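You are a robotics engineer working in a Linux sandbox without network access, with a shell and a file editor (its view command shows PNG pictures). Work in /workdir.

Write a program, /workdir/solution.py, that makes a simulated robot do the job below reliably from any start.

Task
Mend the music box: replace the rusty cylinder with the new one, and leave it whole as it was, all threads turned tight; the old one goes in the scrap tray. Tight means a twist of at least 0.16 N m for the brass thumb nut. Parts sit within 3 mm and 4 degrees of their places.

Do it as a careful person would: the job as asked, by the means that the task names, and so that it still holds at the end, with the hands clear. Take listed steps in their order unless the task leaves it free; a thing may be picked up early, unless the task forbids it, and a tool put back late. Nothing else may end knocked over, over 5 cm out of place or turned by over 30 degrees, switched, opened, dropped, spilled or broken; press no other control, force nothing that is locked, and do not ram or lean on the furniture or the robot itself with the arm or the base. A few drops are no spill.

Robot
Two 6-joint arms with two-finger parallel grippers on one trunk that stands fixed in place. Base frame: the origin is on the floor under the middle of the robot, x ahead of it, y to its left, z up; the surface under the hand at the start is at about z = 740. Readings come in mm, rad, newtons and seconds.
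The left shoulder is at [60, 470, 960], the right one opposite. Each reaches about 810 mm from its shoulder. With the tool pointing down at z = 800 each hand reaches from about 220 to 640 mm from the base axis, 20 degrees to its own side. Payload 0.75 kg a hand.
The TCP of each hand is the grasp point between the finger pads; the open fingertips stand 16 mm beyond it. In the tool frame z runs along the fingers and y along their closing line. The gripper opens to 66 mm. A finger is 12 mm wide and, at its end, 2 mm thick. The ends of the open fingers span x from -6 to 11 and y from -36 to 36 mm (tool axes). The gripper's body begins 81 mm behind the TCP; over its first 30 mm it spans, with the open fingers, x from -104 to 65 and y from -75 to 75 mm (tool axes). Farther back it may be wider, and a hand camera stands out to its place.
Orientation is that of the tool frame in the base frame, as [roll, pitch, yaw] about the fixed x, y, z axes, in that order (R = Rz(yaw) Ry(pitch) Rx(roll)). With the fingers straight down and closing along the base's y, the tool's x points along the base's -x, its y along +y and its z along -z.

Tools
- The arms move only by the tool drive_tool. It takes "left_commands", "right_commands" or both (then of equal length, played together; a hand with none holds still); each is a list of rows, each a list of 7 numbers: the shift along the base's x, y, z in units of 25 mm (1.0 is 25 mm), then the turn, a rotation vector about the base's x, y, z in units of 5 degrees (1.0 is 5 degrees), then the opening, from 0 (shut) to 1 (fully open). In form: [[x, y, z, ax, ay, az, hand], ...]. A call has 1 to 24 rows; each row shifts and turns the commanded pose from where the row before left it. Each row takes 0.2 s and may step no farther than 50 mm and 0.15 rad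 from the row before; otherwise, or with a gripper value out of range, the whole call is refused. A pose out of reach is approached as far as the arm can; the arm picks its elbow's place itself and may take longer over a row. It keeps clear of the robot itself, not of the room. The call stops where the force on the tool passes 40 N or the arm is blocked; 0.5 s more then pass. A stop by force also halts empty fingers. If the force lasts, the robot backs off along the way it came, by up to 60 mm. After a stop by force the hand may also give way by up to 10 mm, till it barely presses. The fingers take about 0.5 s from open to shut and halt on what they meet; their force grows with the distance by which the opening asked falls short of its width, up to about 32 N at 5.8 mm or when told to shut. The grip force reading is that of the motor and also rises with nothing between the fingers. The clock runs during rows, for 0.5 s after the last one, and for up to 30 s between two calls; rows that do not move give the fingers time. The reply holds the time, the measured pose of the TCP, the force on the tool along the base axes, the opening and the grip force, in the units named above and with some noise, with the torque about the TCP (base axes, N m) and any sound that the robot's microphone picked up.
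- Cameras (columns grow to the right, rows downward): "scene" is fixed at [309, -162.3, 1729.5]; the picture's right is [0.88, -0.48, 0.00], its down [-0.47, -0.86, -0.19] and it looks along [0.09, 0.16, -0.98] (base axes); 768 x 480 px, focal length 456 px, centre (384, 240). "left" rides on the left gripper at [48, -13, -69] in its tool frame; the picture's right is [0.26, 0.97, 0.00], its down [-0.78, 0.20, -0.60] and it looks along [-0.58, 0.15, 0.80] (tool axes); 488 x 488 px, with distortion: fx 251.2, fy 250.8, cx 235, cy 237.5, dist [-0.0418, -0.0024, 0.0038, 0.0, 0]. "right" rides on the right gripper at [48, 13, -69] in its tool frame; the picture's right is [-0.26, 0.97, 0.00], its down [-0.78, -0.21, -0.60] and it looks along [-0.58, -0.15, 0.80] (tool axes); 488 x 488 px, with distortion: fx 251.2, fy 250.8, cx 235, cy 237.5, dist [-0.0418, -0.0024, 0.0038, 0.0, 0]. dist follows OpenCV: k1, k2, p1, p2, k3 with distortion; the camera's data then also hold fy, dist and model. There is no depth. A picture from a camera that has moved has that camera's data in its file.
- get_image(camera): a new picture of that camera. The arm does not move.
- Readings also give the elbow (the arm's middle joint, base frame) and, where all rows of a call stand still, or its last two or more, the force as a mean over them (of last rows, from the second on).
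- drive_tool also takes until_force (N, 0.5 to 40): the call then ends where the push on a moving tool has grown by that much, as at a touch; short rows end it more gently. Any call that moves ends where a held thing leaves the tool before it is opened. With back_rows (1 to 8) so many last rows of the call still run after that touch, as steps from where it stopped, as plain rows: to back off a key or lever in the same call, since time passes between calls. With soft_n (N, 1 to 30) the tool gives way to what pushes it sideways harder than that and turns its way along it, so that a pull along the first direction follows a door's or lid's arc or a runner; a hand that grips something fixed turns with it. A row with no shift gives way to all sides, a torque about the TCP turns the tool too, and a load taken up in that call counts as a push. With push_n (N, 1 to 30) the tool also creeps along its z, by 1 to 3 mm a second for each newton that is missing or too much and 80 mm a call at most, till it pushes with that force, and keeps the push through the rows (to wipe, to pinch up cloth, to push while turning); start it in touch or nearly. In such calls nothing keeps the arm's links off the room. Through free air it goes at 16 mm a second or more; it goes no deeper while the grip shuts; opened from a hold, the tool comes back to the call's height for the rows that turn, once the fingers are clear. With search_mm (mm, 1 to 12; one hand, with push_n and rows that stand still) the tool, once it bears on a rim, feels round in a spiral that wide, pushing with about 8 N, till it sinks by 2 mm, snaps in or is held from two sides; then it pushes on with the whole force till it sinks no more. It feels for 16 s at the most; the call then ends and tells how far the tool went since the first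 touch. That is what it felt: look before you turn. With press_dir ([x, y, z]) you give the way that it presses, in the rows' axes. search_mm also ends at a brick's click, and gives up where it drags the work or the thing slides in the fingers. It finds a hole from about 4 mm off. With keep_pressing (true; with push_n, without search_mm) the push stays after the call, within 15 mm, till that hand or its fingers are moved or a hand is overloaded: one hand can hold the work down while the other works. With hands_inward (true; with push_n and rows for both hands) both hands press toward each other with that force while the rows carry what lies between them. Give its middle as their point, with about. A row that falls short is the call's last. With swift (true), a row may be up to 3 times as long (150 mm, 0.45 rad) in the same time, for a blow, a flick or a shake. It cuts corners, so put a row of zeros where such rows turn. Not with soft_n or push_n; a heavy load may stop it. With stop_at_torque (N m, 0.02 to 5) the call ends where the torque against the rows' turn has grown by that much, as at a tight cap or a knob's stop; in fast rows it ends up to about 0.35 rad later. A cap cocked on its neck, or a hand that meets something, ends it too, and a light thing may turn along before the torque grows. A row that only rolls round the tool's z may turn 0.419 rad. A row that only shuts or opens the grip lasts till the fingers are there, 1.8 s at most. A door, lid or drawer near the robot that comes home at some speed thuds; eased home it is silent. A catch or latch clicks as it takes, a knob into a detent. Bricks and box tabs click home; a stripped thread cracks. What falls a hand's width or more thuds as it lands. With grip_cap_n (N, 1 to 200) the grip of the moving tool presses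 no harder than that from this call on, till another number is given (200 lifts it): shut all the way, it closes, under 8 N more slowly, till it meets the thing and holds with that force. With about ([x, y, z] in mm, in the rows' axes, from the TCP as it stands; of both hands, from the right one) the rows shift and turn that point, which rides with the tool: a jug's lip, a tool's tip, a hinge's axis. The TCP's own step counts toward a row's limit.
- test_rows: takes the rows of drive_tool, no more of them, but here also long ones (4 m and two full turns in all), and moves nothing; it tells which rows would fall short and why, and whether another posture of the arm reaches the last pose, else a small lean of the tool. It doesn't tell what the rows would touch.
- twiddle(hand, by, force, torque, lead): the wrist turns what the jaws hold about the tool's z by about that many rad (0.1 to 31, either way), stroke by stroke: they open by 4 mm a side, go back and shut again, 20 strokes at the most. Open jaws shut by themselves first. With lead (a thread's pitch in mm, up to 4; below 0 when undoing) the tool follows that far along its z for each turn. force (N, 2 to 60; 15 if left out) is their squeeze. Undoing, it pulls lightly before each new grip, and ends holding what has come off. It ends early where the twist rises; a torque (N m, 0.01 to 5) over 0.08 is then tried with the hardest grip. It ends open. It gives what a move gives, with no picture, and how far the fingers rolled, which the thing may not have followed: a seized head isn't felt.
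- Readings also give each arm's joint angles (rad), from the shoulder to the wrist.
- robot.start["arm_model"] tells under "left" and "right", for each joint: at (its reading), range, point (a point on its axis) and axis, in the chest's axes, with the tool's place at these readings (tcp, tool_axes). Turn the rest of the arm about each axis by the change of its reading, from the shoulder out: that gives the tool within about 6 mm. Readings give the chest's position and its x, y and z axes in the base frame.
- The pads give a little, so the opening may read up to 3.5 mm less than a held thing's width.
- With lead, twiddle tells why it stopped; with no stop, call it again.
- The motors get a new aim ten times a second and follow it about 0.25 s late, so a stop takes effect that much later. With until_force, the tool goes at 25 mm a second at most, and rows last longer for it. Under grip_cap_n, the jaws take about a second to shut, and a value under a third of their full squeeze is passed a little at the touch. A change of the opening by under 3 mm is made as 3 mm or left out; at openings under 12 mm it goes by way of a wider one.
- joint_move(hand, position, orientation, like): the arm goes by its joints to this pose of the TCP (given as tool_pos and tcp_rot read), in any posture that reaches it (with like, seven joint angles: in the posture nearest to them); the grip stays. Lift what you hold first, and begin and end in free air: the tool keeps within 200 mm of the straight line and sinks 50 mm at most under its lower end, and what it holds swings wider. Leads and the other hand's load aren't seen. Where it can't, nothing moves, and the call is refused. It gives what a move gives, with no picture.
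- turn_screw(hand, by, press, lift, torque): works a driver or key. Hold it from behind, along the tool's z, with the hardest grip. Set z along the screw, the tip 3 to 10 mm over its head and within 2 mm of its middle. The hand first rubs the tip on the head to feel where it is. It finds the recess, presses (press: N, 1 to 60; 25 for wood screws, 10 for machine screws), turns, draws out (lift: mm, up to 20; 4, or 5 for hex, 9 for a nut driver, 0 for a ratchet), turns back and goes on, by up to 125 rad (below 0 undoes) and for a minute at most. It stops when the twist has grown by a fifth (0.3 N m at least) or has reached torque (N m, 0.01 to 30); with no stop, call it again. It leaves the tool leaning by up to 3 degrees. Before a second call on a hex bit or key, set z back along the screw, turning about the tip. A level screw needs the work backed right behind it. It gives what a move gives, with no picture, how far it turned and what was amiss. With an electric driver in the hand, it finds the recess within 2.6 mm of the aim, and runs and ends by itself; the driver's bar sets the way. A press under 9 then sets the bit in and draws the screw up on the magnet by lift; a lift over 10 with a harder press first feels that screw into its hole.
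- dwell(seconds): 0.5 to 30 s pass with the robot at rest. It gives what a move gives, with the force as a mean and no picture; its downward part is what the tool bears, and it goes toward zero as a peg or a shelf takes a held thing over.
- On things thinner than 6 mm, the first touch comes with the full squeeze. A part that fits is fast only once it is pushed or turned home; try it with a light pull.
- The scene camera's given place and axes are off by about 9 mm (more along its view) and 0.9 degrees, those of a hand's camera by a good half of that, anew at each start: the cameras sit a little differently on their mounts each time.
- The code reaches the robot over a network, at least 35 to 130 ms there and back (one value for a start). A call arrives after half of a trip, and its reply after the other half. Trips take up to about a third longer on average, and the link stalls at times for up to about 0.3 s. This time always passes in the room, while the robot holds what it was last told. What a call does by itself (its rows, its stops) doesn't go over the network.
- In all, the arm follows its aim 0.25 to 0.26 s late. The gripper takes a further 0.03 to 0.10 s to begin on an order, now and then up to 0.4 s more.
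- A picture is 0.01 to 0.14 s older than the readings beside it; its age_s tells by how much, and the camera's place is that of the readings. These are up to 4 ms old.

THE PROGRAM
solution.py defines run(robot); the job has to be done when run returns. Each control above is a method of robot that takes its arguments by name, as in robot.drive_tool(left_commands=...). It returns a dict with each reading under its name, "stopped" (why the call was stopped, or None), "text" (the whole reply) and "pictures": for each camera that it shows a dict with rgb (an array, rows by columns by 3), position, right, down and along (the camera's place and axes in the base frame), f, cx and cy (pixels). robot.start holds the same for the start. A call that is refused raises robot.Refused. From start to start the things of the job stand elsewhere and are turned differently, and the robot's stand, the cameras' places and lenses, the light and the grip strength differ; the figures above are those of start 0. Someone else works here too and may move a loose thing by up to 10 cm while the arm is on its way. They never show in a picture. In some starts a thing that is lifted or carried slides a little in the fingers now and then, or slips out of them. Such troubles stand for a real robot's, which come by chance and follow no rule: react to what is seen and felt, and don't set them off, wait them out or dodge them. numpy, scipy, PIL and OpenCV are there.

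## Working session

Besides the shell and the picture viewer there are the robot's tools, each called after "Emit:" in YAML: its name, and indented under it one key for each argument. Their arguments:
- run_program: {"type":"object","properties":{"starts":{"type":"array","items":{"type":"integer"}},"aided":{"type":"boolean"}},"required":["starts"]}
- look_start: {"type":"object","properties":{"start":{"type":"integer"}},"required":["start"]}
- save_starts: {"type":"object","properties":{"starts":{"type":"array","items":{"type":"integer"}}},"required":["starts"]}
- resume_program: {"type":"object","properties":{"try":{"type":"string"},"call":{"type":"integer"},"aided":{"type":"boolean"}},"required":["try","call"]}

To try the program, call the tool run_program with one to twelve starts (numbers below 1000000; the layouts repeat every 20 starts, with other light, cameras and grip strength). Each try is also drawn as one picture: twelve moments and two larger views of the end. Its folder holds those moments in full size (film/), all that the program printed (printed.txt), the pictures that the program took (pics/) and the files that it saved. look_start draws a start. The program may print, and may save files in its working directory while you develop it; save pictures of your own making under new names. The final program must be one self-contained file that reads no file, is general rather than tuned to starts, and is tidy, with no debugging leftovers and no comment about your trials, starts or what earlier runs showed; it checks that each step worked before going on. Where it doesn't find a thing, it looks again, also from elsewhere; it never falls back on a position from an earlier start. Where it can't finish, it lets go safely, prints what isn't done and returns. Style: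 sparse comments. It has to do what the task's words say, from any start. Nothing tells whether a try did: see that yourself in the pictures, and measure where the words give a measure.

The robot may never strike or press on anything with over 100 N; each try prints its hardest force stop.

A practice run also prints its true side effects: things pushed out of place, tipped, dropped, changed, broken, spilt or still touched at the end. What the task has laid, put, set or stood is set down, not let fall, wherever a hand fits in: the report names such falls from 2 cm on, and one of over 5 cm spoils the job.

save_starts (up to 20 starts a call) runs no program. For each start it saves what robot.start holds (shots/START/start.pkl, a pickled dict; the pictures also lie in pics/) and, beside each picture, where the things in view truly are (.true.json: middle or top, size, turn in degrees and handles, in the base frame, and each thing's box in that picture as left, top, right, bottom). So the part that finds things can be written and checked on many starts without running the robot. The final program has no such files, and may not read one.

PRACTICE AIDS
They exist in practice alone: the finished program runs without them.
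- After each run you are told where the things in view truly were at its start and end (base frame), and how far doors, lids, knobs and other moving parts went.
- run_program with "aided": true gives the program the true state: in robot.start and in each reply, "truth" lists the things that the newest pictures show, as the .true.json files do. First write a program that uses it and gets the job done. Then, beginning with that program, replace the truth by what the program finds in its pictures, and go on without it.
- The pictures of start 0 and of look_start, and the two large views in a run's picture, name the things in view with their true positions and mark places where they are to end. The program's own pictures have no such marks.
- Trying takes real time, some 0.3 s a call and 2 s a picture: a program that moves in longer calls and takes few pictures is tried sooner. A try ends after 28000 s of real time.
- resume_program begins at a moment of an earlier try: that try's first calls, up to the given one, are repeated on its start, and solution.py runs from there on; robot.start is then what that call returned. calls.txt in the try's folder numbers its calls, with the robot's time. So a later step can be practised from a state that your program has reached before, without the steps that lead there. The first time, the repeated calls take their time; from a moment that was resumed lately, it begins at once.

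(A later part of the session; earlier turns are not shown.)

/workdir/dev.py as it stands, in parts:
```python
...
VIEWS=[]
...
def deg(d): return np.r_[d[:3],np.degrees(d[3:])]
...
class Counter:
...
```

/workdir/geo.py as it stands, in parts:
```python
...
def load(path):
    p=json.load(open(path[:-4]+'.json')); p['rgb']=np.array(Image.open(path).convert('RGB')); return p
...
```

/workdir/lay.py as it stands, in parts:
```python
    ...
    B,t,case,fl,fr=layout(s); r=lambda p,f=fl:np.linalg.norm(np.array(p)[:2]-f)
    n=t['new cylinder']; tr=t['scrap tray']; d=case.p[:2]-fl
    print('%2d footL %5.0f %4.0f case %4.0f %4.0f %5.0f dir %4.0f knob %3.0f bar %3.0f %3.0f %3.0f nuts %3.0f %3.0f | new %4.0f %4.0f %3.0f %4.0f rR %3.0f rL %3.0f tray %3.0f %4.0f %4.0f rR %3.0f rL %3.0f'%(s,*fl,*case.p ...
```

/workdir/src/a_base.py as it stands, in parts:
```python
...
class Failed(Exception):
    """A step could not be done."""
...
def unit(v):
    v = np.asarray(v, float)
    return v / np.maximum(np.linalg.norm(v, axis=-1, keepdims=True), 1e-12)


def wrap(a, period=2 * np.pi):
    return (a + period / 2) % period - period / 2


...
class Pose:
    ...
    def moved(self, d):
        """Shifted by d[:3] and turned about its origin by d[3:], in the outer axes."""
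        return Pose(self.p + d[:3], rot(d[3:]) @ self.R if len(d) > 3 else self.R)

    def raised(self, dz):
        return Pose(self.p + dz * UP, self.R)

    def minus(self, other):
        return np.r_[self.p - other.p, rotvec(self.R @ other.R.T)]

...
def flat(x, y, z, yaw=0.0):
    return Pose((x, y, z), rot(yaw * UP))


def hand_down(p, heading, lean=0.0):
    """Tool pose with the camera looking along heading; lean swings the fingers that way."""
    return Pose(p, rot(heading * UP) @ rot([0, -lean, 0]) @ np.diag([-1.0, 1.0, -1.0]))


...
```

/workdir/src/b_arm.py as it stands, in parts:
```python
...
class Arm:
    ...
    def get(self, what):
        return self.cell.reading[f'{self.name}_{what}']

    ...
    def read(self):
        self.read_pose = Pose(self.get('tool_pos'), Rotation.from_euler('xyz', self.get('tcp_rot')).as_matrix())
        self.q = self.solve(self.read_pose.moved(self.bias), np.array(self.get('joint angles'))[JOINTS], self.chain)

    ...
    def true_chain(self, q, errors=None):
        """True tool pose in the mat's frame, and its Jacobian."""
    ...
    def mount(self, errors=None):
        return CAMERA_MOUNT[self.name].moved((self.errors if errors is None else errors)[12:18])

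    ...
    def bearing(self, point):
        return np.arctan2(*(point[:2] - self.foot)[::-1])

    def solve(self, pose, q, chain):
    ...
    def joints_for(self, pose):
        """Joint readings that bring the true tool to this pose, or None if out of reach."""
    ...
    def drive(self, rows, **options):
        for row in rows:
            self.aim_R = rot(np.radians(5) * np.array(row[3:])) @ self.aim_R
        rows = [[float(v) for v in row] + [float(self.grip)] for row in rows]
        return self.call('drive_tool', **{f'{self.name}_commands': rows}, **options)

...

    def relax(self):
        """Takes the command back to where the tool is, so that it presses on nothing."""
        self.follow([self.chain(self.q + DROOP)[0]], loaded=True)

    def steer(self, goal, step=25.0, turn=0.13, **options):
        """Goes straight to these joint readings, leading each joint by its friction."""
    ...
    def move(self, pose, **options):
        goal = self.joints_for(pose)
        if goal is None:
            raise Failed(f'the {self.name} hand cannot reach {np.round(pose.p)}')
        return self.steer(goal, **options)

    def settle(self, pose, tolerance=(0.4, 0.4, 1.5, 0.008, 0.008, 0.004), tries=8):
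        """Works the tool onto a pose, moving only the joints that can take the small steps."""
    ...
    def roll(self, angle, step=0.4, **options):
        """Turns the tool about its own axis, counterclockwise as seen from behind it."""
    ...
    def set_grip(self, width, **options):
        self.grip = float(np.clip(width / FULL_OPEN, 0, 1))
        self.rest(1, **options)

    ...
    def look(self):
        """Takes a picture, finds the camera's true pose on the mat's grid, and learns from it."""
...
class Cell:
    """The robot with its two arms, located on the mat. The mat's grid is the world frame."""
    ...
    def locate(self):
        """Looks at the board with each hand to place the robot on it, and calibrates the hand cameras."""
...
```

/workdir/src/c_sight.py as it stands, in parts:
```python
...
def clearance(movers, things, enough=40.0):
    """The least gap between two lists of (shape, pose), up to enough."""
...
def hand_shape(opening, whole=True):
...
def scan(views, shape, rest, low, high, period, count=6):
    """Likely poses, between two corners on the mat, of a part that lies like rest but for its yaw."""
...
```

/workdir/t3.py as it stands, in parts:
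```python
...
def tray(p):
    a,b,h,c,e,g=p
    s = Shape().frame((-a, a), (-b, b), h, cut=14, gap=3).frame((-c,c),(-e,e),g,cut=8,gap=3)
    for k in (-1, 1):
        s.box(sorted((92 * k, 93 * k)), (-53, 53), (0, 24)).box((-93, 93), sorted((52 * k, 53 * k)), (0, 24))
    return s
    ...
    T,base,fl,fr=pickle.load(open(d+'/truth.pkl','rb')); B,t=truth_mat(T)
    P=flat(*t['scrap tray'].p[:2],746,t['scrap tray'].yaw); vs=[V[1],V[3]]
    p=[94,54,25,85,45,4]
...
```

```bash
cd /workdir; cat > src/e_bench.py <<'E'
class Slipped(Exception):
    """A held part has left the fingers."""


class Part:
    """A loose thing. It lies by itself or rides with a carrier: a hand or another part."""

    def __init__(self, name, shape, level, play, period, width=0.0, opening=FULL_OPEN):
        self.name, self.shape, self.level, self.play, self.period = name, shape, level, play, period
        self.width, self.opening = width, opening
        self.carrier = self.local = None

    @property
    def pose(self):
        return self.carrier.pose * self.local if self.carrier else self.local

    def set(self, pose, carrier=None):
        self.carrier, self.local = carrier, carrier.pose.inv() * pose if carrier else pose

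    def spread(self, size):
        lever = np.abs(self.shape.skin[:, 0]).max()
        return np.r_[size, size, self.play, size / lever if self.period else 0]


def backed(pose, distance):
    return pose * Pose((0, 0, -distance))


class Bench:
    """What is known of the things on the board, and how the hands get about among them."""

    def __init__(self, robot):
        self.cell = Cell(robot)
        self.case = Part('case', CASE, 0, (0.3, 0, 0), 2 * np.pi)
        self.cover = Part('cover', COVER, 0, (1, 0, 0), np.pi, 19.4, 46)
        self.bridge = Part('bridge', BRIDGE, 0, (0.5, 0, 0), np.pi, 11.4, 30)
        self.nuts = [Part('thumb nut', NUT, 0, (0.5, 0, 0), 0, 24.8, 44) for _ in NUT_SEATS]
        self.old = Part('rusty cylinder', CYLINDER, 14.3, (4, 0, 0.03), 2 * np.pi, 25.4, 38)
        self.new = Part('new cylinder', CYLINDER, 14.3, (4, 0, 0.03), 2 * np.pi, 24.5, 38)
        self.tray = Part('scrap tray', TRAY, 0, (0.5, 0, 0), np.pi)
        self.parts = [self.case, self.cover, self.bridge, *self.nuts, self.old, self.new, self.tray]
        self.reserved = []

    def things(self, *without):
        fixed = [(FITTINGS, Pose()), (BACKDROP, Pose()), (TRUNK, self.cell.base)]
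        return fixed + [(p.shape, p.pose) for p in self.parts if p.local and p not in without]

    def held(self, arm):
        return next((p for p in self.parts if p.carrier is arm), None)

    def fit(self, part, views, guess, spread, axes=None):
        things = self.things(part)[3:] + [(FITTINGS, Pose())]
        return Fit(views, part.shape, guess, spread, things, guess.R if axes is None else axes)

    def search(self, part, views, centre, radius):
        """The best match for a part that lies on the board within radius of centre."""
        low = np.maximum(centre[:2] - radius, MAT_CENTRE[:2] - MAT_HALF - 30)
        high = np.minimum(centre[:2] + radius, MAT_CENTRE[:2] + MAT_HALF + 30)
        on_case = part is self.cover and not self.case.local
        rest = Pose((0, 0, MAT_Z + part.level + on_case * COVER_SEAT.p[2]))
        guesses = scan(views, part.shape, rest, low, high, part.period or 0.1)
        if part.period > np.pi:
            guesses += [guess * flat(0, 0, 0, np.pi) for guess in guesses[:2]]
        others = self.things(part, *[p for p in self.parts if part in (p.carrier, )])[3:]
        fits = [self.fit(part, views, guess, part.spread(5)) for guess in guesses]
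        fits = [f for f in fits if clearance([(part.shape, f.pose)], others) > -6]
        return max(fits, key=lambda f: f.share * min(f.count / 100, 1), default=None)

    def accept(self, part, fit, least=0.36):
        if fit is None or fit.share < least or fit.count < 40:
            return False
        pose = fit.pose
        if part.local and part.period == np.pi and abs(wrap(pose.yaw - part.pose.yaw)) > np.pi / 2:
            pose = pose * flat(0, 0, 0, np.pi)
        part.set(pose)
        return True

    def look_at(self, arm, point, distance, turn=0.0):
        """Takes a picture in which the point lies clear of the fingers."""
        heading = arm.bearing(point) + turn
        for lean in (-0.1, 0.1, 0.3, 0.5, 0.7):
            tool = hand_down((0, 0, 0), heading, lean)
            tool.p = point - distance * unit(tool.R @ (-0.33, 0, 1)) - tool(arm.mount().p)
            tool.p[2] = max(tool.p[2], 900)
            if arm.stretch(tool) < 570 and arm.joints_for(tool) is not None:
                arm.grip = 1.0
                self.travel(arm, tool)
                return [arm.look()]
        return []

    def find(self, arm, part, centre, radius, views=()):
        """Searches the given pictures for a part, then looks for it from one place after another."""
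        views = list(views)
        if views and self.accept(part, self.search(part, views, centre, radius), 0.42):
            return
        for dx, dy, turn in ((0, 0, 0), (30, -70, 0.4), (30, 70, -0.4), (-80, 0, 0), (0, -170, 0), (0, 170, 0)):
            views = views[-2:] + self.look_at(arm, centre + (dx, dy, 0), 280, turn)
            if views and self.accept(part, self.search(part, views, centre, radius + np.hypot(dx, dy)), 0.4):
                return
        raise Failed(f'the {part.name} is not to be found')

    def track(self, arm, part, size=4.0):
        """Looks at a resting part, or at the case it sits in. Tells how far it is from where it was thought to be."""
        part = part.carrier or part
        view, before = arm.look(), part.pose
        fit = self.fit(part, [view], before, part.spread(size))
        if fit.share < 0.45:
            wide = self.fit(part, [view], before, part.spread(14))
            fit = wide if wide.share > fit.share + 0.04 else fit
        if fit.share < 0.42:
            far = self.search(part, [view], before.p, 120)
            fit = far if far and far.count > 60 and far.share > fit.share + 0.06 else fit
        if not self.accept(part, fit, 0.3):
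            self.find(arm, part, before.p, 130)
            return np.inf
        return np.abs(part.pose(part.shape.skin) - before(part.shape.skin)).max()

    def feel(self, arm):
        part = self.held(arm)
        if part and arm.opening < part.width - 5:
            part.set(part.pose)
            raise Slipped(part)

    def inspect(self, arm, view):
        """Finds how the held part sits in the fingers."""
        self.feel(arm)
        part = self.held(arm)
        twist = 0.015 * bool(part.period)
        spreads = [(2, 0.5, 2, 0.015, 0.04, twist), (8, 1, 7, 0.03, 0.3, twist)]
        fit = self.fit(part, [view], part.pose, spreads[0], view.tool.R)
        if fit.share < 0.45:
            wide = self.fit(part, [view], part.pose, spreads[1], view.tool.R)
            fit = wide if wide.share > fit.share + 0.04 else fit
        if fit.share > 0.25:
            part.set(fit.pose, arm)

    def route(self, arm, stops, q, movers):
        """The least gap on straight ways from joints q through these poses."""
        things, least = self.things(self.held(arm)), 40.0
        for stop in stops:
            a, goal = arm.true_chain(q)[0], arm.joints_for(stop)
            n = int(max(np.linalg.norm(stop.p - a.p) / 15, np.abs(goal - q).max() / 0.12)) + 2
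            for t in np.linspace(0, 1, n):
                tool = Pose(a.p + t * (stop.p - a.p), arm.true_chain(q + t * (goal - q))[0].R)
                least = min(least, clearance([(shape, tool * at) for shape, at in movers], things, 20))
            q = goal
        return least

    def travel(self, arm, goal):
        """Goes to a pose by the lowest way that keeps the hand and its load clear of everything."""
        if arm.joints_for(goal) is None:
            raise Failed(f'the {arm.name} hand cannot reach its work')
        part, start = self.held(arm), arm.pose
        movers = [(hand_shape(round(max(arm.opening, arm.grip * FULL_OPEN))), Pose())]
        movers += [(part.shape, part.local)] if part else []
        stops = [goal]
        if self.route(arm, stops, arm.q, movers) < 12:
            for level in np.arange(max(start.p[2], goal.p[2]), 1050, 12):
                stops = [self.above(arm, start, level), self.above(arm, goal, level), goal]
                if self.route(arm, stops[1:2], arm.joints_for(stops[0]), movers) > 14:
                    break
        for stop in stops:
            if np.abs(stop.minus(arm.pose) / [3, 3, 3, 0.02, 0.02, 0.02]).max() > 1:
                stopped = arm.move(stop, step=20.0 if part else 30.0)
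                self.feel(arm)
                if stopped:
                    raise Failed(f'the {arm.name} hand was stopped on its way: {stopped}')

    def above(self, arm, pose, level):
        """The pose lifted to a level, and drawn in as far as the arm's reach asks."""
        pose = pose.raised(level - pose.p[2])
        for _ in range(40):
            if arm.stretch(pose) < 594 and arm.joints_for(pose) is not None:
                return pose
            pose = pose.moved(np.r_[unit(arm.foot - pose.p[:2]) * (4 if arm.stretch(pose) > 400 else -4), 0])
        raise Failed(f'the {arm.name} hand finds no way')

    def retire(self, arm):
        arm.grip = 1.0
        self.travel(arm, self.cell.base * hand_down((300, 330 if arm is self.cell.left else -330, 1000), 0))

    def effort(self, arm, part, tool, opening, rise=50):
        """What speaks against a hand pose at a part: a stretched arm, or other things close to the hand."""
        q = arm.joints_for(tool)
        if q is None or arm.stretch(tool.raised(rise)) > 597:
            return np.inf
        gap = clearance([(hand_shape(round(opening)), tool)], self.things(part))
        return (max(arm.stretch(tool) - 540, 0) / 25) ** 2 + max(6 - gap, 0) ** 2 / 6 + max(abs(q[5]) - 2.7, 0) * 10

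    def choose(self, arm, part, grips, then=()):
        """The best of the grips (cost, tool pose in the part's axes), here and at the poses to come."""
        costs = [cost + sum(self.effort(arm, part, pose * grip, part.opening) for pose in (part.pose, *then))
                 for cost, grip in grips]
        if min(costs) > 100:
            raise Failed(f'the {arm.name} hand cannot get at the {part.name}')
        return grips[int(np.argmin(costs))][1]

    def reach_for(self, arm, part, grips, then=()):
        """Puts the open fingers round a part, looking again on the way."""
        for _ in range(6):
            grip = self.choose(arm, part, grips, then)
            arm.grip = 1.0
            self.travel(arm, self.within_reach(arm, part.pose * grip, 60))
            if self.track(arm, part) > 10:
                continue
            arm.grip = part.opening / FULL_OPEN
            arm.move(backed(part.pose * grip, 26), step=12.0)
            if self.track(arm, part, 2.0) > 5:
                continue
            if arm.move(part.pose * grip, step=6.0, until_force=12) is None:
                arm.settle(part.pose * grip, (0.6, 0.6, 1.0, 0.01, 0.01, 0.008), 4)
                return grip
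            arm.move(backed(part.pose * grip, 30))
        raise Failed(f'the {arm.name} hand does not get round the {part.name}')

    def within_reach(self, arm, tool, distance):
        return self.above(arm, backed(tool, distance), backed(tool, distance).p[2])

    def close(self, arm, part):
        arm.set_grip(0)
        if abs(arm.opening - part.width) > 3:
            arm.rest()
        return abs(arm.opening - part.width) < 3

    def let_go(self, arm, part, pose=None, carrier=None):
        part.set(pose or part.pose, carrier)
        arm.set_grip(part.opening)
        arm.move(self.within_reach(arm, arm.pose, 35), step=12.0)

    def pick(self, arm, part, grips, then=(), rise=25):
        for _ in range(4):
            self.reach_for(arm, part, grips, then)
            if self.close(arm, part):
                part.set(part.pose, arm)
                self.inspect(arm, arm.look())
                return self.lift(arm, rise)
            self.let_go(arm, part, carrier=part.carrier)
        raise Failed(f'the fingers do not close on the {part.name}')

    def lift(self, arm, rise):
        start = arm.pose
        for height, step in ((min(rise, 16), 3.0), (rise, 12.0)):
            if start.p[2] + height > arm.pose.p[2] + 4:
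                stopped = arm.move(start.raised(height), step=step)
                self.feel(arm)
                if stopped:
                    raise Failed(f'the {self.held(arm).name} does not come free: {stopped}')

    def creep(self, arm, goal, stride=2.5, beyond=2.0):
        """Goes up or down to a pose in short steps, till the hand is held back. Tells how far is left."""
        way = np.sign(goal.p[2] - arm.pose.p[2])
        left, short = way * (goal.p[2] - arm.pose.p[2]), 0.0
        while short < 3.5 and left > 0.8 - beyond:
            step = min(stride, left + beyond)
            stopped = arm.move(goal.raised(-way * (left - step)))
            self.feel(arm)
            now = way * (goal.p[2] - arm.pose.p[2])
            short = short + step - (left - now) if left - now < 0.6 * step else 0.0
            left = now
            if stopped:
                break
        if short > 2:
            arm.steer(arm.solve(arm.pose.raised(-way * (short - 2)), arm.q, arm.true_chain), keep_slack=True)
        return left

    def free_spot(self, part, near, yaws, holds, margin=25):
        """The place nearest to a point where the part can lie, with room for the hands (arm, grips) that hold it."""
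        things = self.things(part) + self.reserved
        spots = [flat(x, y, MAT_Z + part.level, yaw) for x in range(-170, 171, 15) for y in range(-400, 431, 15)
                 for yaw in yaws]
        extent = np.array(list(itertools.product(*zip(part.shape.skin.min(0), part.shape.skin.max(0)))))
        for spot in sorted(spots, key=lambda s: np.linalg.norm(s.p[:2] - near[:2]) + 30 * abs(wrap(s.yaw - yaws[0]))):
            if np.any(np.abs(spot(extent) - MAT_CENTRE)[:, :2] > MAT_HALF - 8):
                continue
            if any(not 240 < np.linalg.norm(spot.p[:2] - arm.foot) < 560 for arm, _ in holds):
                continue
            if clearance([(part.shape, spot)], things) > margin and all(
                    any(self.effort(arm, part, spot * grip, FULL_OPEN) < 1 for grip in grips) for arm, grips in holds):
                return spot
        raise Failed(f'there is no room to put the {part.name} down')

    def put(self, arm, part, spot):
        """Sets the held part down and lets go."""
        self.travel(arm, spot.raised(18) * part.local.inv())
        self.inspect(arm, arm.look())
        arm.move(spot.raised(6) * part.local.inv(), step=5.0)
        self.creep(arm, spot * part.local.inv())
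        self.let_go(arm, part, flat(*part.pose.p[:2], spot.p[2], part.pose.yaw))
        arm.grip = 1.0
        arm.move(self.within_reach(arm, arm.pose, 25))
        self.track(arm, part)

    def seat(self, arm, part, seat, entry, clear, rest=0.0):
        """Lowers the held part onto its seat in the case. It enters at height entry and comes to rest at height rest."""
        def goal(height):
            return (self.case.pose * seat).raised(height) * part.local.inv()

        def check(size):
            view = arm.look()
            self.inspect(arm, view)
            return self.accept(self.case, self.fit(self.case, [view], self.case.pose, self.case.spread(size)), 0.3)

        self.travel(arm, goal(clear))
        check(4.0)
        for attempt in range(5):
            arm.move(goal(entry + 5), step=10.0)
            check(2.0)
            arm.settle(goal(entry + 2.5), (0.35, 0.35, 1.2, 0.008, 0.008, 0.003))
            if self.creep(arm, goal(rest)) < 1.0:
                return True
        return False
E
cat > src/f_job.py <<'E'
CYLINDER_BED = CYLINDER_SEAT * Pose(R=rot([-0.56, 0, 0]))
STROKE = 5.3


def cylinder_grips(shifts=(0, -10, 10, -20, 20)):
    return [(abs(x) / 10, hand_down((2 + x, 0, 11), heading)) for x in shifts for heading in (0, np.pi)]


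def bridge_grips(leans):
    return [(5 * abs(lean), Pose((0, 0, 19.5)) * backed(hand_down((0, 0, 0), heading, lean), 7.5))
            for heading in (0, np.pi) for lean in leans]


class Job(Bench):
    def survey(self):
        left, right = self.cell.arms
        self.cell.locate()
        self.find(right, self.tray, np.array([0, -230, MAT_Z]), 220)
        self.find(right, self.new, np.array([0, -230, MAT_Z]), 220, [VIEWS[-1]])
        self.retire(right)
        self.find(left, self.cover, np.array([20, 100, MAT_Z + 100]), 200)
        views = self.look_at(left, self.cover.pose((0, 0, 60)), 200)
        self.accept(self.cover, self.fit(self.cover, views, self.cover.pose, self.cover.spread(5)))
        under = self.cover.pose * COVER_SEAT.inv()
        fits = [self.fit(self.case, views, flat(*under.p[:2], MAT_Z, under.yaw + turn), self.case.spread(1.5))
                for turn in (0, np.pi)]
        self.case.set(max(fits, key=lambda f: f.share).pose)
        for part, seat in zip((self.cover, self.bridge, self.old, *self.nuts),
                              (COVER_SEAT, BRIDGE_SEAT, CYLINDER_BED, *NUT_SEATS)):
            part.set(self.case.pose * seat, self.case)
        self.arm, self.helper = left, right
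        self.home = self.case.pose

    def plan(self):
        """Chooses where the case is to stand for the work, and keeps the way there free."""
        tools = [seat * hand_down((0, 0, 26), 0) for seat in NUT_SEATS] + [CYLINDER_BED * cylinder_grips()[0][1]]
        things = self.things(*[p for p in self.parts if self.case in (p, p.carrier)])
        corners = np.array(list(itertools.product((-119, 143), (-60, 60), [0])))

        def cost(shift):
            stretch = max(self.arm.stretch(self.home.moved(shift) * tool) for tool in tools)
            across = abs(shift @ self.home.R[:, 1])
            return (max(stretch - 540, 0) / 4) ** 2 + np.linalg.norm(shift) * 0.5 + across * 0.3 + 40 * shift.any()

        for shift in sorted(np.array(list(itertools.product(range(-180, 181, 10), range(-180, 181, 10), [0]))), key=cost):
            way = [(CASE, self.home.moved(shift * t)) for t in np.linspace(0, 1, 7)]
            on_board = np.all(np.abs(way[-1][1](corners) - MAT_CENTRE)[:, :2] < MAT_HALF)
            room = min(12, clearance(way[:1], things) - 0.5)
            if not shift.any() or on_board and clearance(way, things) > room:
                break
        self.stand = self.home.moved(shift)
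        self.reserved = way + [(hand_shape(38), self.stand * tools[-1])]
        relay = self.relay_spot(self.old)
        self.reserved += [(CYLINDER, relay), (hand_shape(66), relay * cylinder_grips()[0][1])]

    def relay_spot(self, part):
        holds = [(arm, [grip for _, grip in cylinder_grips([0])]) for arm in self.cell.arms]
        yaws = part.pose.yaw + np.pi / 4 * np.arange(8)
        return self.free_spot(part, (self.arm.foot + self.helper.foot) / 2 + (190, 0), yaws, holds, 20)

    def knob_grips(self):
        out = self.arm.bearing(self.cover.pose.p) - self.cover.pose.yaw
        return [(6 * lean + abs(turn), Pose((0, 0, 87.7)) * backed(hand_down((0, 0, 0), out + turn, lean), 3.3))
                for lean in (0, 0.12, 0.24, 0.36, 0.48) for turn in (0, -0.5, 0.5)]

    def park(self, part, near, turns=(0,)):
        spot = self.free_spot(part, near, part.pose.yaw + np.array(turns), [(self.arm, [part.local.inv()])])
        self.put(self.arm, part, spot)

    def take_cover_off(self):
        self.pick(self.arm, self.cover, self.knob_grips(), rise=80)
        self.park(self.cover, self.stand.p + (-60, 160, 0), (0, 0.4, -0.4, 0.8, -0.8, 1.2, -1.2, 1.57))

    def slide_case(self, goal):
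        """Draws the case over the board by its bridge."""
        for _ in range(3):
            shift = goal.p - self.case.pose.p
            if np.linalg.norm(shift) < 10:
                return
            self.reach_for(self.arm, self.bridge, bridge_grips((0, 0.15, -0.15, 0.3, -0.3, 0.45, -0.45)),
                           [goal * BRIDGE_SEAT])
            if self.close(self.arm, self.bridge):
                start, case = self.arm.pose, self.case.pose
                end = start.moved(np.r_[goal.p[:2] - case.p[:2], 0])
                self.arm.move(end, step=6.0, loaded=True)
                self.arm.relax()
                self.case.set(case.moved(np.r_[(self.arm.pose.p - start.p)[:2], 0]))
            self.let_go(self.arm, self.bridge, carrier=self.case)
            self.arm.grip = 1.0
            self.arm.move(self.within_reach(self.arm, self.arm.pose, 25))
            self.track(self.arm, self.case, 8.0)

    def wrist_at(self, point, angle):
        """The upright tool at a point, turned so that the last joint stands at this angle."""
        tool = hand_down(point, self.arm.bearing(point))
        q = self.arm.joints_for(tool)
        if q is None:
            raise Failed('a thumb nut is out of reach')
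        return hand_down(point, self.arm.bearing(point) + angle - q[5])

    def nut_height(self, nut, seat):
        """Looks how far a nut on its stud stands above its seat."""
        view = self.arm.look()
        self.accept(self.case, self.fit(self.case, [view], self.case.pose, self.case.spread(1.5)), 0.3)
        fit = self.fit(nut, [view], nut.pose, (0.5, 0.5, 2.0, 0, 0, 0))
        height = fit.pose.p[2] - (self.case.pose * seat).p[2]
        nut.local = seat.raised(height)
        return height

    def regrip(self, nut, seat, angle):
        """Lets go of a nut on its stud, winds the wrist back and takes it again."""
        arm = self.arm
        arm.set_grip(nut.opening)
        arm.roll(angle - arm.q[5])
        height = self.nut_height(nut, seat)
        arm.settle(self.wrist_at(nut.pose((0, 0, 26)), angle), (0.5, 0.5, 1.2, 0.012, 0.012, 1), 4)
        if not self.close(arm, nut):
            raise Failed('the fingers do not close on a thumb nut')
        return height

    def unscrew(self, nut, seat):
        arm = self.arm
        self.reach_for(arm, nut, [(0, nut.pose.inv() * self.wrist_at(nut.pose((0, 0, 26)), -STROKE / 2))])
        for stroke in range(14):
            height = self.regrip(nut, seat, -STROKE / 2)
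            arm.roll(STROKE)
            nut.local = seat.raised(min(height + STROKE / 2 / np.pi, 6.5))
            if height > 5.0:
                start = arm.pose
                if self.creep(arm, start.raised(4), 2.0, 0.0) < 1.5:
                    nut.set(nut.pose.raised(arm.pose.p[2] - start.p[2]), arm)
                    self.lift(arm, 20)
                    return self.park(nut, nut.pose.p)
                arm.move(start)
        raise Failed('a thumb nut does not come off')

    def take_bridge_off(self):
        self.pick(self.arm, self.bridge, bridge_grips([0]), rise=30)
        self.park(self.bridge, self.bridge.pose.p, (0, 0.4, -0.4, 0.8, -0.8, 1.2, -1.2, 1.57))

    def scrap_old(self):
        self.pick(self.arm, self.old, cylinder_grips([0]), rise=40)
        self.reserved = []
        self.put(self.arm, self.old, self.relay_spot(self.old))
        self.retire(self.arm)
        self.pick(self.helper, self.old, cylinder_grips())
        beds = [self.tray.pose * flat(x, y, 18.3, yaw) for x in (0, -15, 15) for y in (0, -12, 12) for yaw in (0, np.pi)]
        bed = min(beds, key=lambda b: self.effort(self.helper, self.old, b * self.old.local.inv(), 38)
                  + np.linalg.norm(b.p[:2] - self.tray.pose.p[:2]) / 10 + 0.1 * abs(wrap(b.yaw - self.old.pose.yaw)))
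        self.put(self.helper, self.old, bed)

    def fetch_new(self):
        self.pick(self.helper, self.new, cylinder_grips())
        self.put(self.helper, self.new, self.relay_spot(self.new))
        self.retire(self.helper)

    def fit_new(self):
        self.pick(self.arm, self.new, cylinder_grips([0]), [self.case.pose * CYLINDER_BED])
        done = self.seat(self.arm, self.new, CYLINDER_BED, 19, 45)
        self.let_go(self.arm, self.new, self.case.pose * CYLINDER_BED, self.case)
        return done

    def fit_bridge(self):
        self.pick(self.arm, self.bridge, bridge_grips([0]), [self.case.pose * BRIDGE_SEAT])
        done = self.seat(self.arm, self.bridge, BRIDGE_SEAT, 13, 30)
        self.let_go(self.arm, self.bridge, self.case.pose * BRIDGE_SEAT, self.case)
        return done
E
python3 - <<'E'
p='/workdir/src/b_arm.py'; s=open(p).read()
s=s.replace('''    def relax(self):''','''    def ease(self, shift):
        """Shifts the command alone, to take back a push."""
        self.drive([np.r_[shift / 25, 0, 0, 0]])

    def relax(self):''')
open(p,'w').write(s)
p='/workdir/src/e_bench.py'; s=open(p).read()
s=s.replace("            arm.steer(arm.solve(arm.pose.raised(-way * (short - 2)), arm.q, arm.true_chain), keep_slack=True)","            arm.ease(-way * (short - 2) * UP)")
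open(p,'w').write(s)
E
cat >> dev.py <<'E'

# ---- logging hooks
LOG=[]
def _wrap(cls,name,post=None,pre=None):
    f=getattr(cls,name)
    def g(self,*a,**k):
        if pre: pre(self,*a,**k)
        r=f(self,*a,**k)
        if post: post(self,r,*a,**k)
        return r
    setattr(cls,name,g)
def _fitlog(self,r,part,views,guess,spread,axes=None):
    d=deg(r.pose.minus(guess))
    print('   fit v%d %-8s s%.1f share %.2f n %3d d %5.1f %5.1f %5.1f | %5.1f %5.1f %5.1f'%(len(VIEWS)-1,part.name[:8],spread[0],r.share,r.count,*d))
_wrap(Bench,'fit',_fitlog)
def _calllog(self,r,method,**k):
    p=self.pose; F=r[self.name+'_force']; T=r[self.name+'_torque']
    rows=k.get(self.name+'_commands',[])
    print('  c%d t%.0f %s n%d p %6.1f %6.1f %6.1f tilt %.1f q5 %5.2f op %.1f F %5.1f %5.1f %5.1f Tz %5.2f %s'%(self.cell.robot.n,r['t'],self.name[0],len(rows),*p.p,180-np.degrees(p.tilt),self.q[5],self.opening,*F,T[2],r['stopped'] or ''))
_wrap(Arm,'call',_calllog)
for _n in ('travel','reach_for','pick','put','seat','creep','find','let_go','lift'):
    _wrap(Bench,_n,pre=lambda self,arm,*a,_n=_n,**k: print(' >',_n,arm.name[0],*[getattr(x,'name',None) or (np.round(x.p,1) if isinstance(x,Pose) else '') for x in a]))
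_wrap(Bench,'creep',post=lambda s,r,*a,**k: print(' < creep left %.1f'%r))
_wrap(Arm,'settle',post=lambda s,r,pose,*a,**k: print(' < settle',r,deg(pose.minus(s.pose))))
_wrap(Arm,'look',post=lambda s,v,*a,**k: print('  look v%d grid %d %.2f'%(len(VIEWS)-1,*v.stat[:2]),deg(v.stat[2])))
def ck(name,job):
    cell=job.cell; r=cell.robot; rd=cell.reading; cell.robot=None; cell.reading={k:v for k,v in rd.items() if k!='pictures'}
    pickle.dump((r.n,len(VIEWS),job),open(f'ck_{name}.pkl','wb')); cell.robot=r; cell.reading=rd
    print(f'== checkpoint {name} call {r.n} t {rd["t"]}')
def unck(path,robot):
    n,nv,job=pickle.load(open(glob.glob('/workdir/runs/'+path)[0],'rb')); job.cell.robot=Counter(robot,n); VIEWS.extend([None]*nv)
    shapes={'case':CASE,'cover':COVER,'bridge':BRIDGE,'thumb nut':NUT,'rusty cylinder':CYLINDER,'new cylinder':CYLINDER,'scrap tray':TRAY}
    for p in job.parts: p.shape=shapes[p.name]
    return job
E
cat > solution.py <<'E'
import sys; sys.path.insert(0,'/workdir')
from dev import *
def run(robot):
    j=Job(Counter(robot))
    j.survey(); j.plan(); print('shift',j.stand.p-j.home.p); ck('survey',j)
    j.take_cover_off(); ck('open',j)
    j.slide_case(j.stand); ck('slid',j)
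E
```

```text
(no output)
```

Emit:
run_program:
  starts: [118]

```text
start 118: the program crashed; ended at 44 s after 33 calls; force stops 0; side effects: tune cover is still touched; picture: runs/013_start118/film.png
truly, at the start (base frame, mm): walnut music box case middle [474.0, 114.0, 788.0], turned -132.0 degrees; new cylinder middle [372.0, -260.0, 767.0], turned -90.0 degrees; steel bridge middle [489.0, 113.0, 830.0], turned -132.0 degrees; glazed cover middle [481.0, 121.0, 832.0], turned -132.0 degrees; brass thumb nut middle [544.0, 175.0, 836.0], turned -132.0 degrees; brass thumb nut middle [435.0, 52.0, 836.0], turned -132.0 degrees; rusty cylinder middle [489.0, 114.0, 815.0], turned -132.0 degrees; scrap tray top [531.0, -241.0, 750.0], turned -118.0 degrees; blue craft board middle [451.0, -20.0, 755.0], turned -90.0 degrees; scrap tray middle [531.0, -241.0, 759.0], turned -118.0 degrees; music box leaflet middle [769.0, 45.0, 873.0], turned -95.0 degrees
truly, at the end (base frame, mm): walnut music box case middle [474.0, 114.0, 788.0], turned -132.0 degrees; new cylinder middle [372.0, -260.0, 767.0], turned -90.0 degrees; steel bridge middle [489.0, 113.0, 830.0], turned -132.0 degrees; glazed cover middle [481.0, 121.0, 913.0], turned -132.0 degrees; brass thumb nut middle [544.0, 175.0, 836.0], turned -132.0 degrees; brass thumb nut middle [435.0, 52.0, 836.0], turned -132.0 degrees; rusty cylinder middle [489.0, 114.0, 815.0], turned -132.0 degrees; scrap tray top [531.0, -241.0, 750.0], turned -118.0 degrees; blue craft board middle [451.0, -20.0, 755.0], turned -90.0 degrees; music box leaflet middle [769.0, 45.0, 873.0], turned -95.0 degrees; scrap tray middle [531.0, -241.0, 759.0], turned -118.0 degrees
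 s2.0 share 0.38 n 251 d  -0.1   0.1   0.1 |   0.0   0.0   0.1
   fit v4 case     s14.0 share 0.38 n 251 d  -0.1   0.1   0.1 |   0.0   0.0   0.1
   fit v4 case     s5.0 share 0.26 n 309 d  -1.6  -0.8   0.1 |   0.0   0.0  -1.2
   fit v4 case     s5.0 share 0.19 n 180 d  -6.8  -3.1   0.0 |   0.0   0.0  -1.6
   fit v4 case     s5.0 share 0.14 n 199 d  -2.0   0.4   0.2 |   0.0   0.0  -0.5
   fit v4 case     s5.0 share 0.10 n 311 d  -0.3   0.8  -0.2 |   0.0   0.0  -1.4
   fit v4 case     s5.0 share 0.20 n 115 d  -2.3   1.3  -0.1 |   0.0   0.0   1.8
   fit v4 case     s5.0 share 0.11 n 335 d  -1.9  -2.5  -0.1 |   0.0   0.0  -1.6
   fit v4 case     s5.0 share 0.13 n 352 d  -2.3  -1.1   0.1 |   0.0   0.0  -1.5
   fit v4 case     s5.0 share 0.18 n 181 d  -5.5  -4.1   0.0 |   0.0   0.0  -0.7
  c27 t36 l n7 p   29.5  151.7  876.1 tilt 0.2 q5 -0.09 op 46.1 F   0.2  -0.5   0.8 Tz  0.01 
  c28 t37 l n1 p   31.2  151.1  875.9 tilt 0.7 q5 -0.10 op 46.1 F   2.4  -1.9   0.1 Tz  0.02 
  c29 t38 l n1 p   30.3  152.0  876.1 tilt 0.3 q5 -0.09 op 46.1 F  -2.3   1.9  -0.9 Tz  0.01 
 < settle True [ 0.29 -0.48 -0.12  0.07  0.26 -0.31]
  c30 t39 l n1 p   30.4  152.1  876.1 tilt 0.3 q5 -0.09 op 21.1 F  -1.0   0.7   0.3 Tz -0.01 
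  look v5 grid 490 0.94 [ 0.05 -0.22  0.09  0.06 -0.01 -0.01]
   fit v5 cover    s2.0 share 0.67 n 179 d  -0.2  -0.1   0.2 |   0.0   0.2   0.0
 > lift l 
  c32 t42 l n8 p   31.2  151.0  889.1 tilt 0.3 q5 -0.09 op 21.1 F  -1.1   1.6  -3.7 Tz  0.03 
  c33 t44 l n8 p   30.9  152.3  956.7 tilt 0.1 q5 -0.09 op 21.1 F   0.1   0.0  -4.7 Tz  0.01 
Traceback (most recent call last):
  File "solution.py", line 6, in run
    j.take_cover_off(); ck('open',j)
    ~~~~~~~~~~~~~~~~^^
  File "/workdir/src/f_job.py", line 72, in take_cover_off
    self.park(self.cover, self.stand.p + (-60, 160, 0), (0, 0.4, -0.4, 0.8, -0.8, 1.2, -1.2, 1.57))
    ~~~~~~~~~^^^^^^^^^^^^^^^^^^^^^^^^^^^^^^^^^^^^^^^^^^^^^^^^^^^^^^^^^^^^^^^^^^^^^^^^^^^^^^^^^^^^^^
  File "/workdir/src/f_job.py", line 67, in park
    spot = self.free_spot(part, near, part.pose.yaw + np.array(turns), [(self.arm, [part.local.inv()])])
  File "/workdir/src/e_bench.py", line 280, in free_spot
    raise Failed(f'there is no room to put the {part.name} down')
dev.Failed: there is no room to put the cover down
```

```bash
cd /workdir; grep -v "s5.0 share 0\.[012]" runs/013_start118/printed.txt | head -70 | cut -c1-120
```

```text
  c1 t3 l n11 p -121.3  339.9 1031.4 tilt 11.2 q5  0.33 op 66.1 F   2.5  -0.2   1.3 Tz -0.01 
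  c2 t4 l n2 p -121.4  340.0 1031.3 tilt 11.2 q5  0.33 op 66.1 F   3.0  -1.1   0.3 Tz  0.00 
  c4 t6 l n7 p  -97.3  230.3 1036.7 tilt 12.0 q5  0.61 op 66.1 F  -3.3   1.4  -1.1 Tz  0.00 
  c5 t7 l n2 p  -97.2  230.2 1036.9 tilt 12.0 q5  0.61 op 66.1 F  -3.1   1.8  -1.3 Tz  0.00 
  c7 t10 l n10 p -141.6  399.3 1061.6 tilt 10.7 q5  0.13 op 66.1 F   3.1   0.5   0.5 Tz  0.01 
  c8 t11 l n2 p -142.0  399.4 1061.6 tilt 10.7 q5  0.13 op 66.1 F   2.0  -0.9   1.2 Tz -0.04 
  c10 t14 r n11 p -168.0 -275.6 1030.7 tilt 10.9 q5  0.57 op 66.1 F   2.3   1.7   0.5 Tz -0.02 
  c11 t15 r n2 p -168.1 -275.7 1030.7 tilt 10.9 q5  0.57 op 66.1 F   3.0   2.4  -0.7 Tz -0.06 
  c13 t17 r n7 p -145.3 -165.3 1039.7 tilt 11.9 q5  0.78 op 66.1 F  -1.3  -1.8  -1.5 Tz  0.00 
  c14 t18 r n2 p -145.6 -164.4 1039.6 tilt 11.9 q5  0.78 op 66.1 F  -1.2  -1.7  -1.0 Tz  0.01 
 > find r scrap tray  
 > travel r [ -10.8 -250.3  944.5]
  c16 t21 r n9 p   -9.3 -249.3  944.2 tilt 6.1 q5 -0.01 op 66.1 F  -2.2  -1.3   0.5 Tz -0.04 
  look v0 grid 3776 0.97 [ 0.23  0.76  0.47  0.06  0.08 -0.05]
   fit v0 scrap tr s5.0 share 0.73 n 140 d  -2.6  -2.4  -0.0 |   0.0   0.0   1.3
   fit v0 scrap tr s5.0 share 0.58 n 142 d  -0.7  -1.0   0.2 |   0.0   0.0   1.3
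   fit v0 scrap tr s5.0 share 0.53 n 125 d  -2.3  -1.8  -0.5 |   0.0   0.0  -1.4
   fit v0 scrap tr s5.0 share 0.60 n 137 d  -5.6  -9.1  -0.6 |   0.0   0.0   1.4
   fit v0 scrap tr s5.0 share 0.58 n 142 d   3.2  10.9   0.2 |   0.0   0.0  -1.4
   fit v0 scrap tr s5.0 share 0.46 n 128 d  -1.0   2.4   0.4 |   0.0   0.0   1.3
 > find r new cylinder   
   fit v0 new cyli s5.0 share 0.52 n 280 d   0.2  -1.5   5.0 |  -0.1  -0.0  -1.1
   fit v0 new cyli s5.0 share 0.41 n 280 d  -0.2  -1.6   2.2 |   4.4  -0.1   0.7
   fit v0 new cyli s5.0 share 0.39 n 258 d  -1.8  -2.1  -9.0 |   3.2   0.1  -2.1
   fit v0 new cyli s5.0 share 0.39 n 295 d  -0.9   4.4  -2.4 |  -1.7   0.0   1.1
   fit v0 new cyli s5.0 share 0.31 n 334 d  -0.6   2.3  -0.9 |   1.0  -0.0   0.5
   fit v0 new cyli s5.0 share 0.40 n 287 d  -1.0   6.1  -3.1 |   2.9   0.1  -1.4
   fit v0 new cyli s5.0 share 0.35 n 311 d  -0.3  -3.7   1.6 |   3.3   0.1  -2.0
   fit v0 new cyli s5.0 share 0.52 n 280 d   0.2   0.5   5.0 |  -0.0   0.0   1.2
 > travel r [-147.  -304.8 1000. ]
  c18 t24 r n8 p -147.5 -303.3 1000.3 tilt 0.6 q5  0.50 op 66.1 F   2.0   1.1   0.3 Tz  0.02 
 > find l cover  
 > travel l [ -16.6  148.6 1045.7]
  c19 t28 l n15 p  -13.9  147.4 1042.0 tilt 4.9 q5 -0.11 op 66.1 F  -5.0   4.5  -2.8 Tz -0.01 
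  look v1 grid 2642 0.95 [-2.09  1.14 -0.89 -0.4   0.33 -0.2 ]
   fit v1 cover    s5.0 share 0.61 n 537 d  -1.2  -0.5  -0.2 |   0.0   0.0   0.8
   fit v1 cover    s5.0 share 0.36 n 537 d  -0.6  -0.3  -0.1 |   0.0   0.0   0.8
   fit v1 cover    s5.0 share 0.38 n 536 d  -1.2  -1.4  -0.3 |   0.0   0.0   0.8
   fit v1 cover    s5.0 share 0.37 n 534 d   0.8   0.4  -0.2 |   0.0   0.0  -1.3
   fit v1 cover    s5.0 share 0.33 n 534 d   0.4  -0.5  -0.5 |   0.0   0.0  -1.3
 > travel l [ 15.7 176.5 971.5]
  c21 t30 l n5 p   14.7  178.6  975.8 tilt 5.4 q5 -0.12 op 66.1 F   3.8  -3.1   1.0 Tz -0.03 
  look v2 grid 2027 0.98 [-0.14 -0.07  0.48 -0.   -0.03 -0.04]
   fit v2 cover    s5.0 share 0.63 n 500 d  -0.1   0.0   0.2 |   0.0   0.0   0.0
   fit v2 case     s1.5 share 0.17 n 526 d  -0.4   0.4   0.1 |   0.0   0.0  -0.0
   fit v2 case     s1.5 share 0.32 n 463 d   0.2  -0.2  -0.1 |   0.0   0.0  -0.2
shift [-70. 110.   0.]
== checkpoint survey call 22 t 29.8
 > pick l cover 
 > reach_for l cover  
 > travel l [ 31.  151.3 935.9]
  c23 t31 l n2 p   30.8  152.4  931.8 tilt 0.2 q5 -0.10 op 66.1 F  -3.9   4.3  -1.1 Tz  0.00 
  look v3 grid 1243 0.99 [ 0.39  0.19  0.1  -0.04  0.01  0.01]
   fit v3 case     s4.0 share 0.43 n 278 d  -0.3   0.2   0.0 |   0.0   0.0   0.0
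   fit v3 case     s14.0 share 0.43 n 278 d  -0.3   0.2   0.0 |   0.0   0.0   0.0
  c25 t33 l n5 p   31.2  151.5  900.8 tilt 0.2 q5 -0.11 op 46.1 F  -0.2  -0.6   1.6 Tz -0.05 
  look v4 grid 773 0.99 [-0.45 -0.26  0.07  0.07 -0.12 -0.03]
   fit v4 case     s2.0 share 0.38 n 251 d  -0.1   0.1   0.1 |   0.0   0.0   0.1
   fit v4 case     s14.0 share 0.38 n 251 d  -0.1   0.1   0.1 |   0.0   0.0   0.1
  c27 t36 l n7 p   29.5  151.7  876.1 tilt 0.2 q5 -0.09 op 46.1 F   0.2  -0.5   0.8 Tz  0.01 
  c28 t37 l n1 p   31.2  151.1  875.9 tilt 0.7 q5 -0.10 op 46.1 F   2.4  -1.9   0.1 Tz  0.02 
  c29 t38 l n1 p   30.3  152.0  876.1 tilt 0.3 q5 -0.09 op 46.1 F  -2.3   1.9  -0.9 Tz  0.01 
 < settle True [ 0.29 -0.48 -0.12  0.07  0.26 -0.31]
  c30 t39 l n1 p   30.4  152.1  876.1 tilt 0.3 q5 -0.09 op 21.1 F  -1.0   0.7   0.3 Tz -0.01 
  look v5 grid 490 0.94 [ 0.05 -0.22  0.09  0.06 -0.01 -0.01]
   fit v5 cover    s2.0 share 0.67 n 179 d  -0.2  -0.1   0.2 |   0.0   0.2   0.0
 > lift l 
  c32 t42 l n8 p   31.2  151.0  889.1 tilt 0.3 q5 -0.09 op 21.1 F  -1.1   1.6  -3.7 Tz  0.03 
  c33 t44 l n8 p   30.9  152.3  956.7 tilt 0.1 q5 -0.09 op 21.1 F   0.1   0.0  -4.7 Tz  0.01 
Traceback (most recent call last):
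```

```bash
cd /workdir; python3 - <<'E'
p='src/e_bench.py'; s=open(p).read()
a=s.index("        extent = np.array(list(itertools.product(*zip(part.shape.skin.min(0)"); b=s.index("            if any(not 240 <")
s=s[:a]+'''        extent = np.array(list(itertools.product(*zip(part.shape.skin.min(0), part.shape.skin.max(0)))))

        def overhang(spot):
            return np.maximum(np.abs(spot(extent) - MAT_CENTRE)[:, :2].max(0) - MAT_HALF + 8, 0)

        def cost(spot):
            return np.linalg.norm(spot.p[:2] - near[:2]) + 30 * abs(wrap(spot.yaw - yaws[0])) + 3 * overhang(spot).sum()

        for spot in sorted(spots, key=cost):
            # Only the wide cover stands firm with a side over the board's edge.
            if overhang(spot).any() and (part is not self.cover or overhang(spot).all()
                                         or np.any(np.abs(spot.p - MAT_CENTRE)[:2] > MAT_HALF - 28)):
                continue
'''+s[b:]
s=s.replace('''        part = part.carrier or part
        view, before = arm.look(), part.pose
''','''        part = part if part is self.cover else part.carrier or part
        view, before = arm.look(), part.pose
''')
s=s.replace('''        part.set(pose)
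        return True
''','''        if part.carrier is self.case:
            under = pose * part.local.inv()
            self.case.set(flat(*under.p[:2], self.case.pose.p[2], under.yaw))
        part.set(pose, part.carrier)
        return True
''')
s=s.replace('''        on_case = part is self.cover and not self.case.local
''','''        on_case = part is self.cover and (part.carrier or not part.local) is not False
''')
s=s.replace('''        on_case = part is self.cover and (part.carrier or not part.local) is not False
''','''        on_case = part is self.cover and (part.carrier is self.case or not part.local)
''')
s=s.replace('''        others = self.things(part, *[p for p in self.parts if part in (p.carrier, )])[3:]
''','''        others = self.things(*self.group(part))[3:]
''')
s=s.replace('''    def held(self, arm):''','''    def group(self, part):
        """The part with all that moves along with it."""
        root = self.case if part.carrier is self.case else part
        return [p for p in self.parts if root in (p, p.carrier)]

    def held(self, arm):''')
s=s.replace('''        things = self.things(part)[3:] + [(FITTINGS, Pose())]
        return Fit(''','''        shift = guess * part.pose.inv() if part.local else Pose()
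        along = self.group(part) if part in (self.case, self.cover) else []
        things = [(p.shape, shift * p.pose if p in along else p.pose) for p in self.parts if p.local and p is not part]
        things.append((FITTINGS, Pose()))
        return Fit(''')
open(p,'w').write(s)
p='src/f_job.py'; s=open(p).read()
s=s.replace("things = self.things(*[p for p in self.parts if self.case in (p, p.carrier)])","things = self.things(*self.group(self.case))")
open(p,'w').write(s)
E
cat > solution.py <<'E'
import sys; sys.path.insert(0,'/workdir')
from dev import *
def run(robot):
    j=unck('013*/ck_survey.pkl',robot)
    j.take_cover_off(); ck('open',j)
    j.slide_case(j.stand); ck('slid',j)
E
tail -5 runs/013_start118/calls.txt; sed -n 20,24p runs/013_start118/calls.txt
```

```text
29 37.6 s drive_tool
30 39.1 s drive_tool
31 39.2 s get_image
32 41.5 s drive_tool
33 43.9 s drive_tool
20 27.6 s get_image
21 29.8 s drive_tool
22 29.9 s get_image
23 31.4 s drive_tool
24 31.5 s get_image
```

Emit:
resume_program:
  try: "013_start118"
  call: 22
  aided: true

```text
start 118: the program crashed; ended at 41 s after 10 calls; force stops 0; side effects: tune cover is still touched; picture: runs/014_start118/film.png
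truly, at the start (base frame, mm): walnut music box case middle [474.0, 114.0, 788.0], turned -132.0 degrees; new cylinder middle [372.0, -260.0, 767.0], turned -90.0 degrees; steel bridge middle [489.0, 113.0, 830.0], turned -132.0 degrees; glazed cover middle [481.0, 121.0, 832.0], turned -132.0 degrees; brass thumb nut middle [544.0, 175.0, 836.0], turned -132.0 degrees; brass thumb nut middle [435.0, 52.0, 836.0], turned -132.0 degrees; rusty cylinder middle [489.0, 114.0, 815.0], turned -132.0 degrees; scrap tray top [531.0, -241.0, 750.0], turned -118.0 degrees; blue craft board middle [451.0, -20.0, 755.0], turned -90.0 degrees; scrap tray middle [531.0, -241.0, 759.0], turned -118.0 degrees; music box leaflet middle [769.0, 45.0, 873.0], turned -95.0 degrees
truly, at the end (base frame, mm): walnut music box case middle [474.0, 114.0, 788.0], turned -132.0 degrees; new cylinder middle [372.0, -260.0, 767.0], turned -90.0 degrees; steel bridge middle [489.0, 114.0, 830.0], turned -132.0 degrees; glazed cover middle [483.0, 120.0, 919.0], turned -132.0 degrees; brass thumb nut middle [544.0, 175.0, 836.0], turned -132.0 degrees; brass thumb nut middle [435.0, 52.0, 836.0], turned -132.0 degrees; rusty cylinder middle [489.0, 114.0, 815.0], turned -132.0 degrees; scrap tray top [531.0, -241.0, 750.0], turned -118.0 degrees; blue craft board middle [451.0, -20.0, 755.0], turned -90.0 degrees; music box leaflet middle [769.0, 45.0, 873.0], turned -95.0 degrees; scrap tray middle [531.0, -241.0, 759.0], turned -118.0 degrees
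 > pick l cover 
 > reach_for l cover  
 > travel l [ 31.  151.3 935.9]
  c23 t31 l n2 p   29.6  152.0  932.3 tilt 0.2 q5 -0.10 op 66.1 F  -5.0   4.0  -1.1 Tz -0.03 
  look v3 grid 1301 0.99 [ 0.77 -0.01  0.14 -0.02  0.06  0.02]
   fit v3 cover    s4.0 share 0.69 n 356 d  -0.2   0.4   0.1 |   0.0   0.0   0.2
  c25 t33 l n5 p   33.3  152.9  900.8 tilt 0.2 q5 -0.10 op 46.1 F   1.0  -0.5   0.1 Tz -0.01 
  look v4 grid 696 0.98 [ 0.25 -0.06  0.33  0.04  0.08  0.04]
   fit v4 cover    s2.0 share 0.65 n 262 d  -0.1  -0.1   0.2 |   0.0   0.0   0.0
  c27 t35 l n7 p   30.0  150.9  876.2 tilt 0.1 q5 -0.09 op 46.1 F   0.3   0.2   1.9 Tz  0.00 
  c28 t36 l n1 p   30.7  151.3  875.9 tilt 0.1 q5 -0.10 op 46.1 F  -1.2   0.2  -0.8 Tz  0.03 
 < settle True [-0.06  0.24  0.29 -0.05  0.06  0.06]
  c29 t37 l n1 p   31.0  151.6  875.9 tilt 0.1 q5 -0.10 op 21.1 F   1.6  -1.5  -0.3 Tz -0.01 
  look v5 grid 470 0.95 [ 0.14 -0.9  -0.22  0.24 -0.02 -0.06]
   fit v5 cover    s2.0 share 0.67 n 180 d  -0.3  -0.0  -0.1 |   0.1   0.2  -0.0
 > lift l 
  c31 t39 l n8 p   30.0  152.4  884.2 tilt 0.7 q5 -0.09 op 21.1 F   0.7  -0.4  -4.5 Tz -0.02 
  c32 t41 l n8 p   32.7  150.8  962.2 tilt 0.8 q5 -0.10 op 21.1 F  -3.0   1.3  -3.8 Tz  0.01 
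Traceback (most recent call last):
  File "solution.py", line 5, in run
    j.take_cover_off(); ck('open',j)
    ~~~~~~~~~~~~~~~~^^
  File "/workdir/src/f_job.py", line 72, in take_cover_off
    self.park(self.cover, self.stand.p + (-60, 160, 0), (0, 0.4, -0.4, 0.8, -0.8, 1.2, -1.2, 1.57))
    ~~~~~~~~~^^^^^^^^^^^^^^^^^^^^^^^^^^^^^^^^^^^^^^^^^^^^^^^^^^^^^^^^^^^^^^^^^^^^^^^^^^^^^^^^^^^^^^
  File "/workdir/src/f_job.py", line 67, in park
    spot = self.free_spot(part, near, part.pose.yaw + np.array(turns), [(self.arm, [part.local.inv()])])
  File "/workdir/src/e_bench.py", line 300, in free_spot
    raise Failed(f'there is no room to put the {part.name} down')
dev.Failed: there is no room to put the cover down
```

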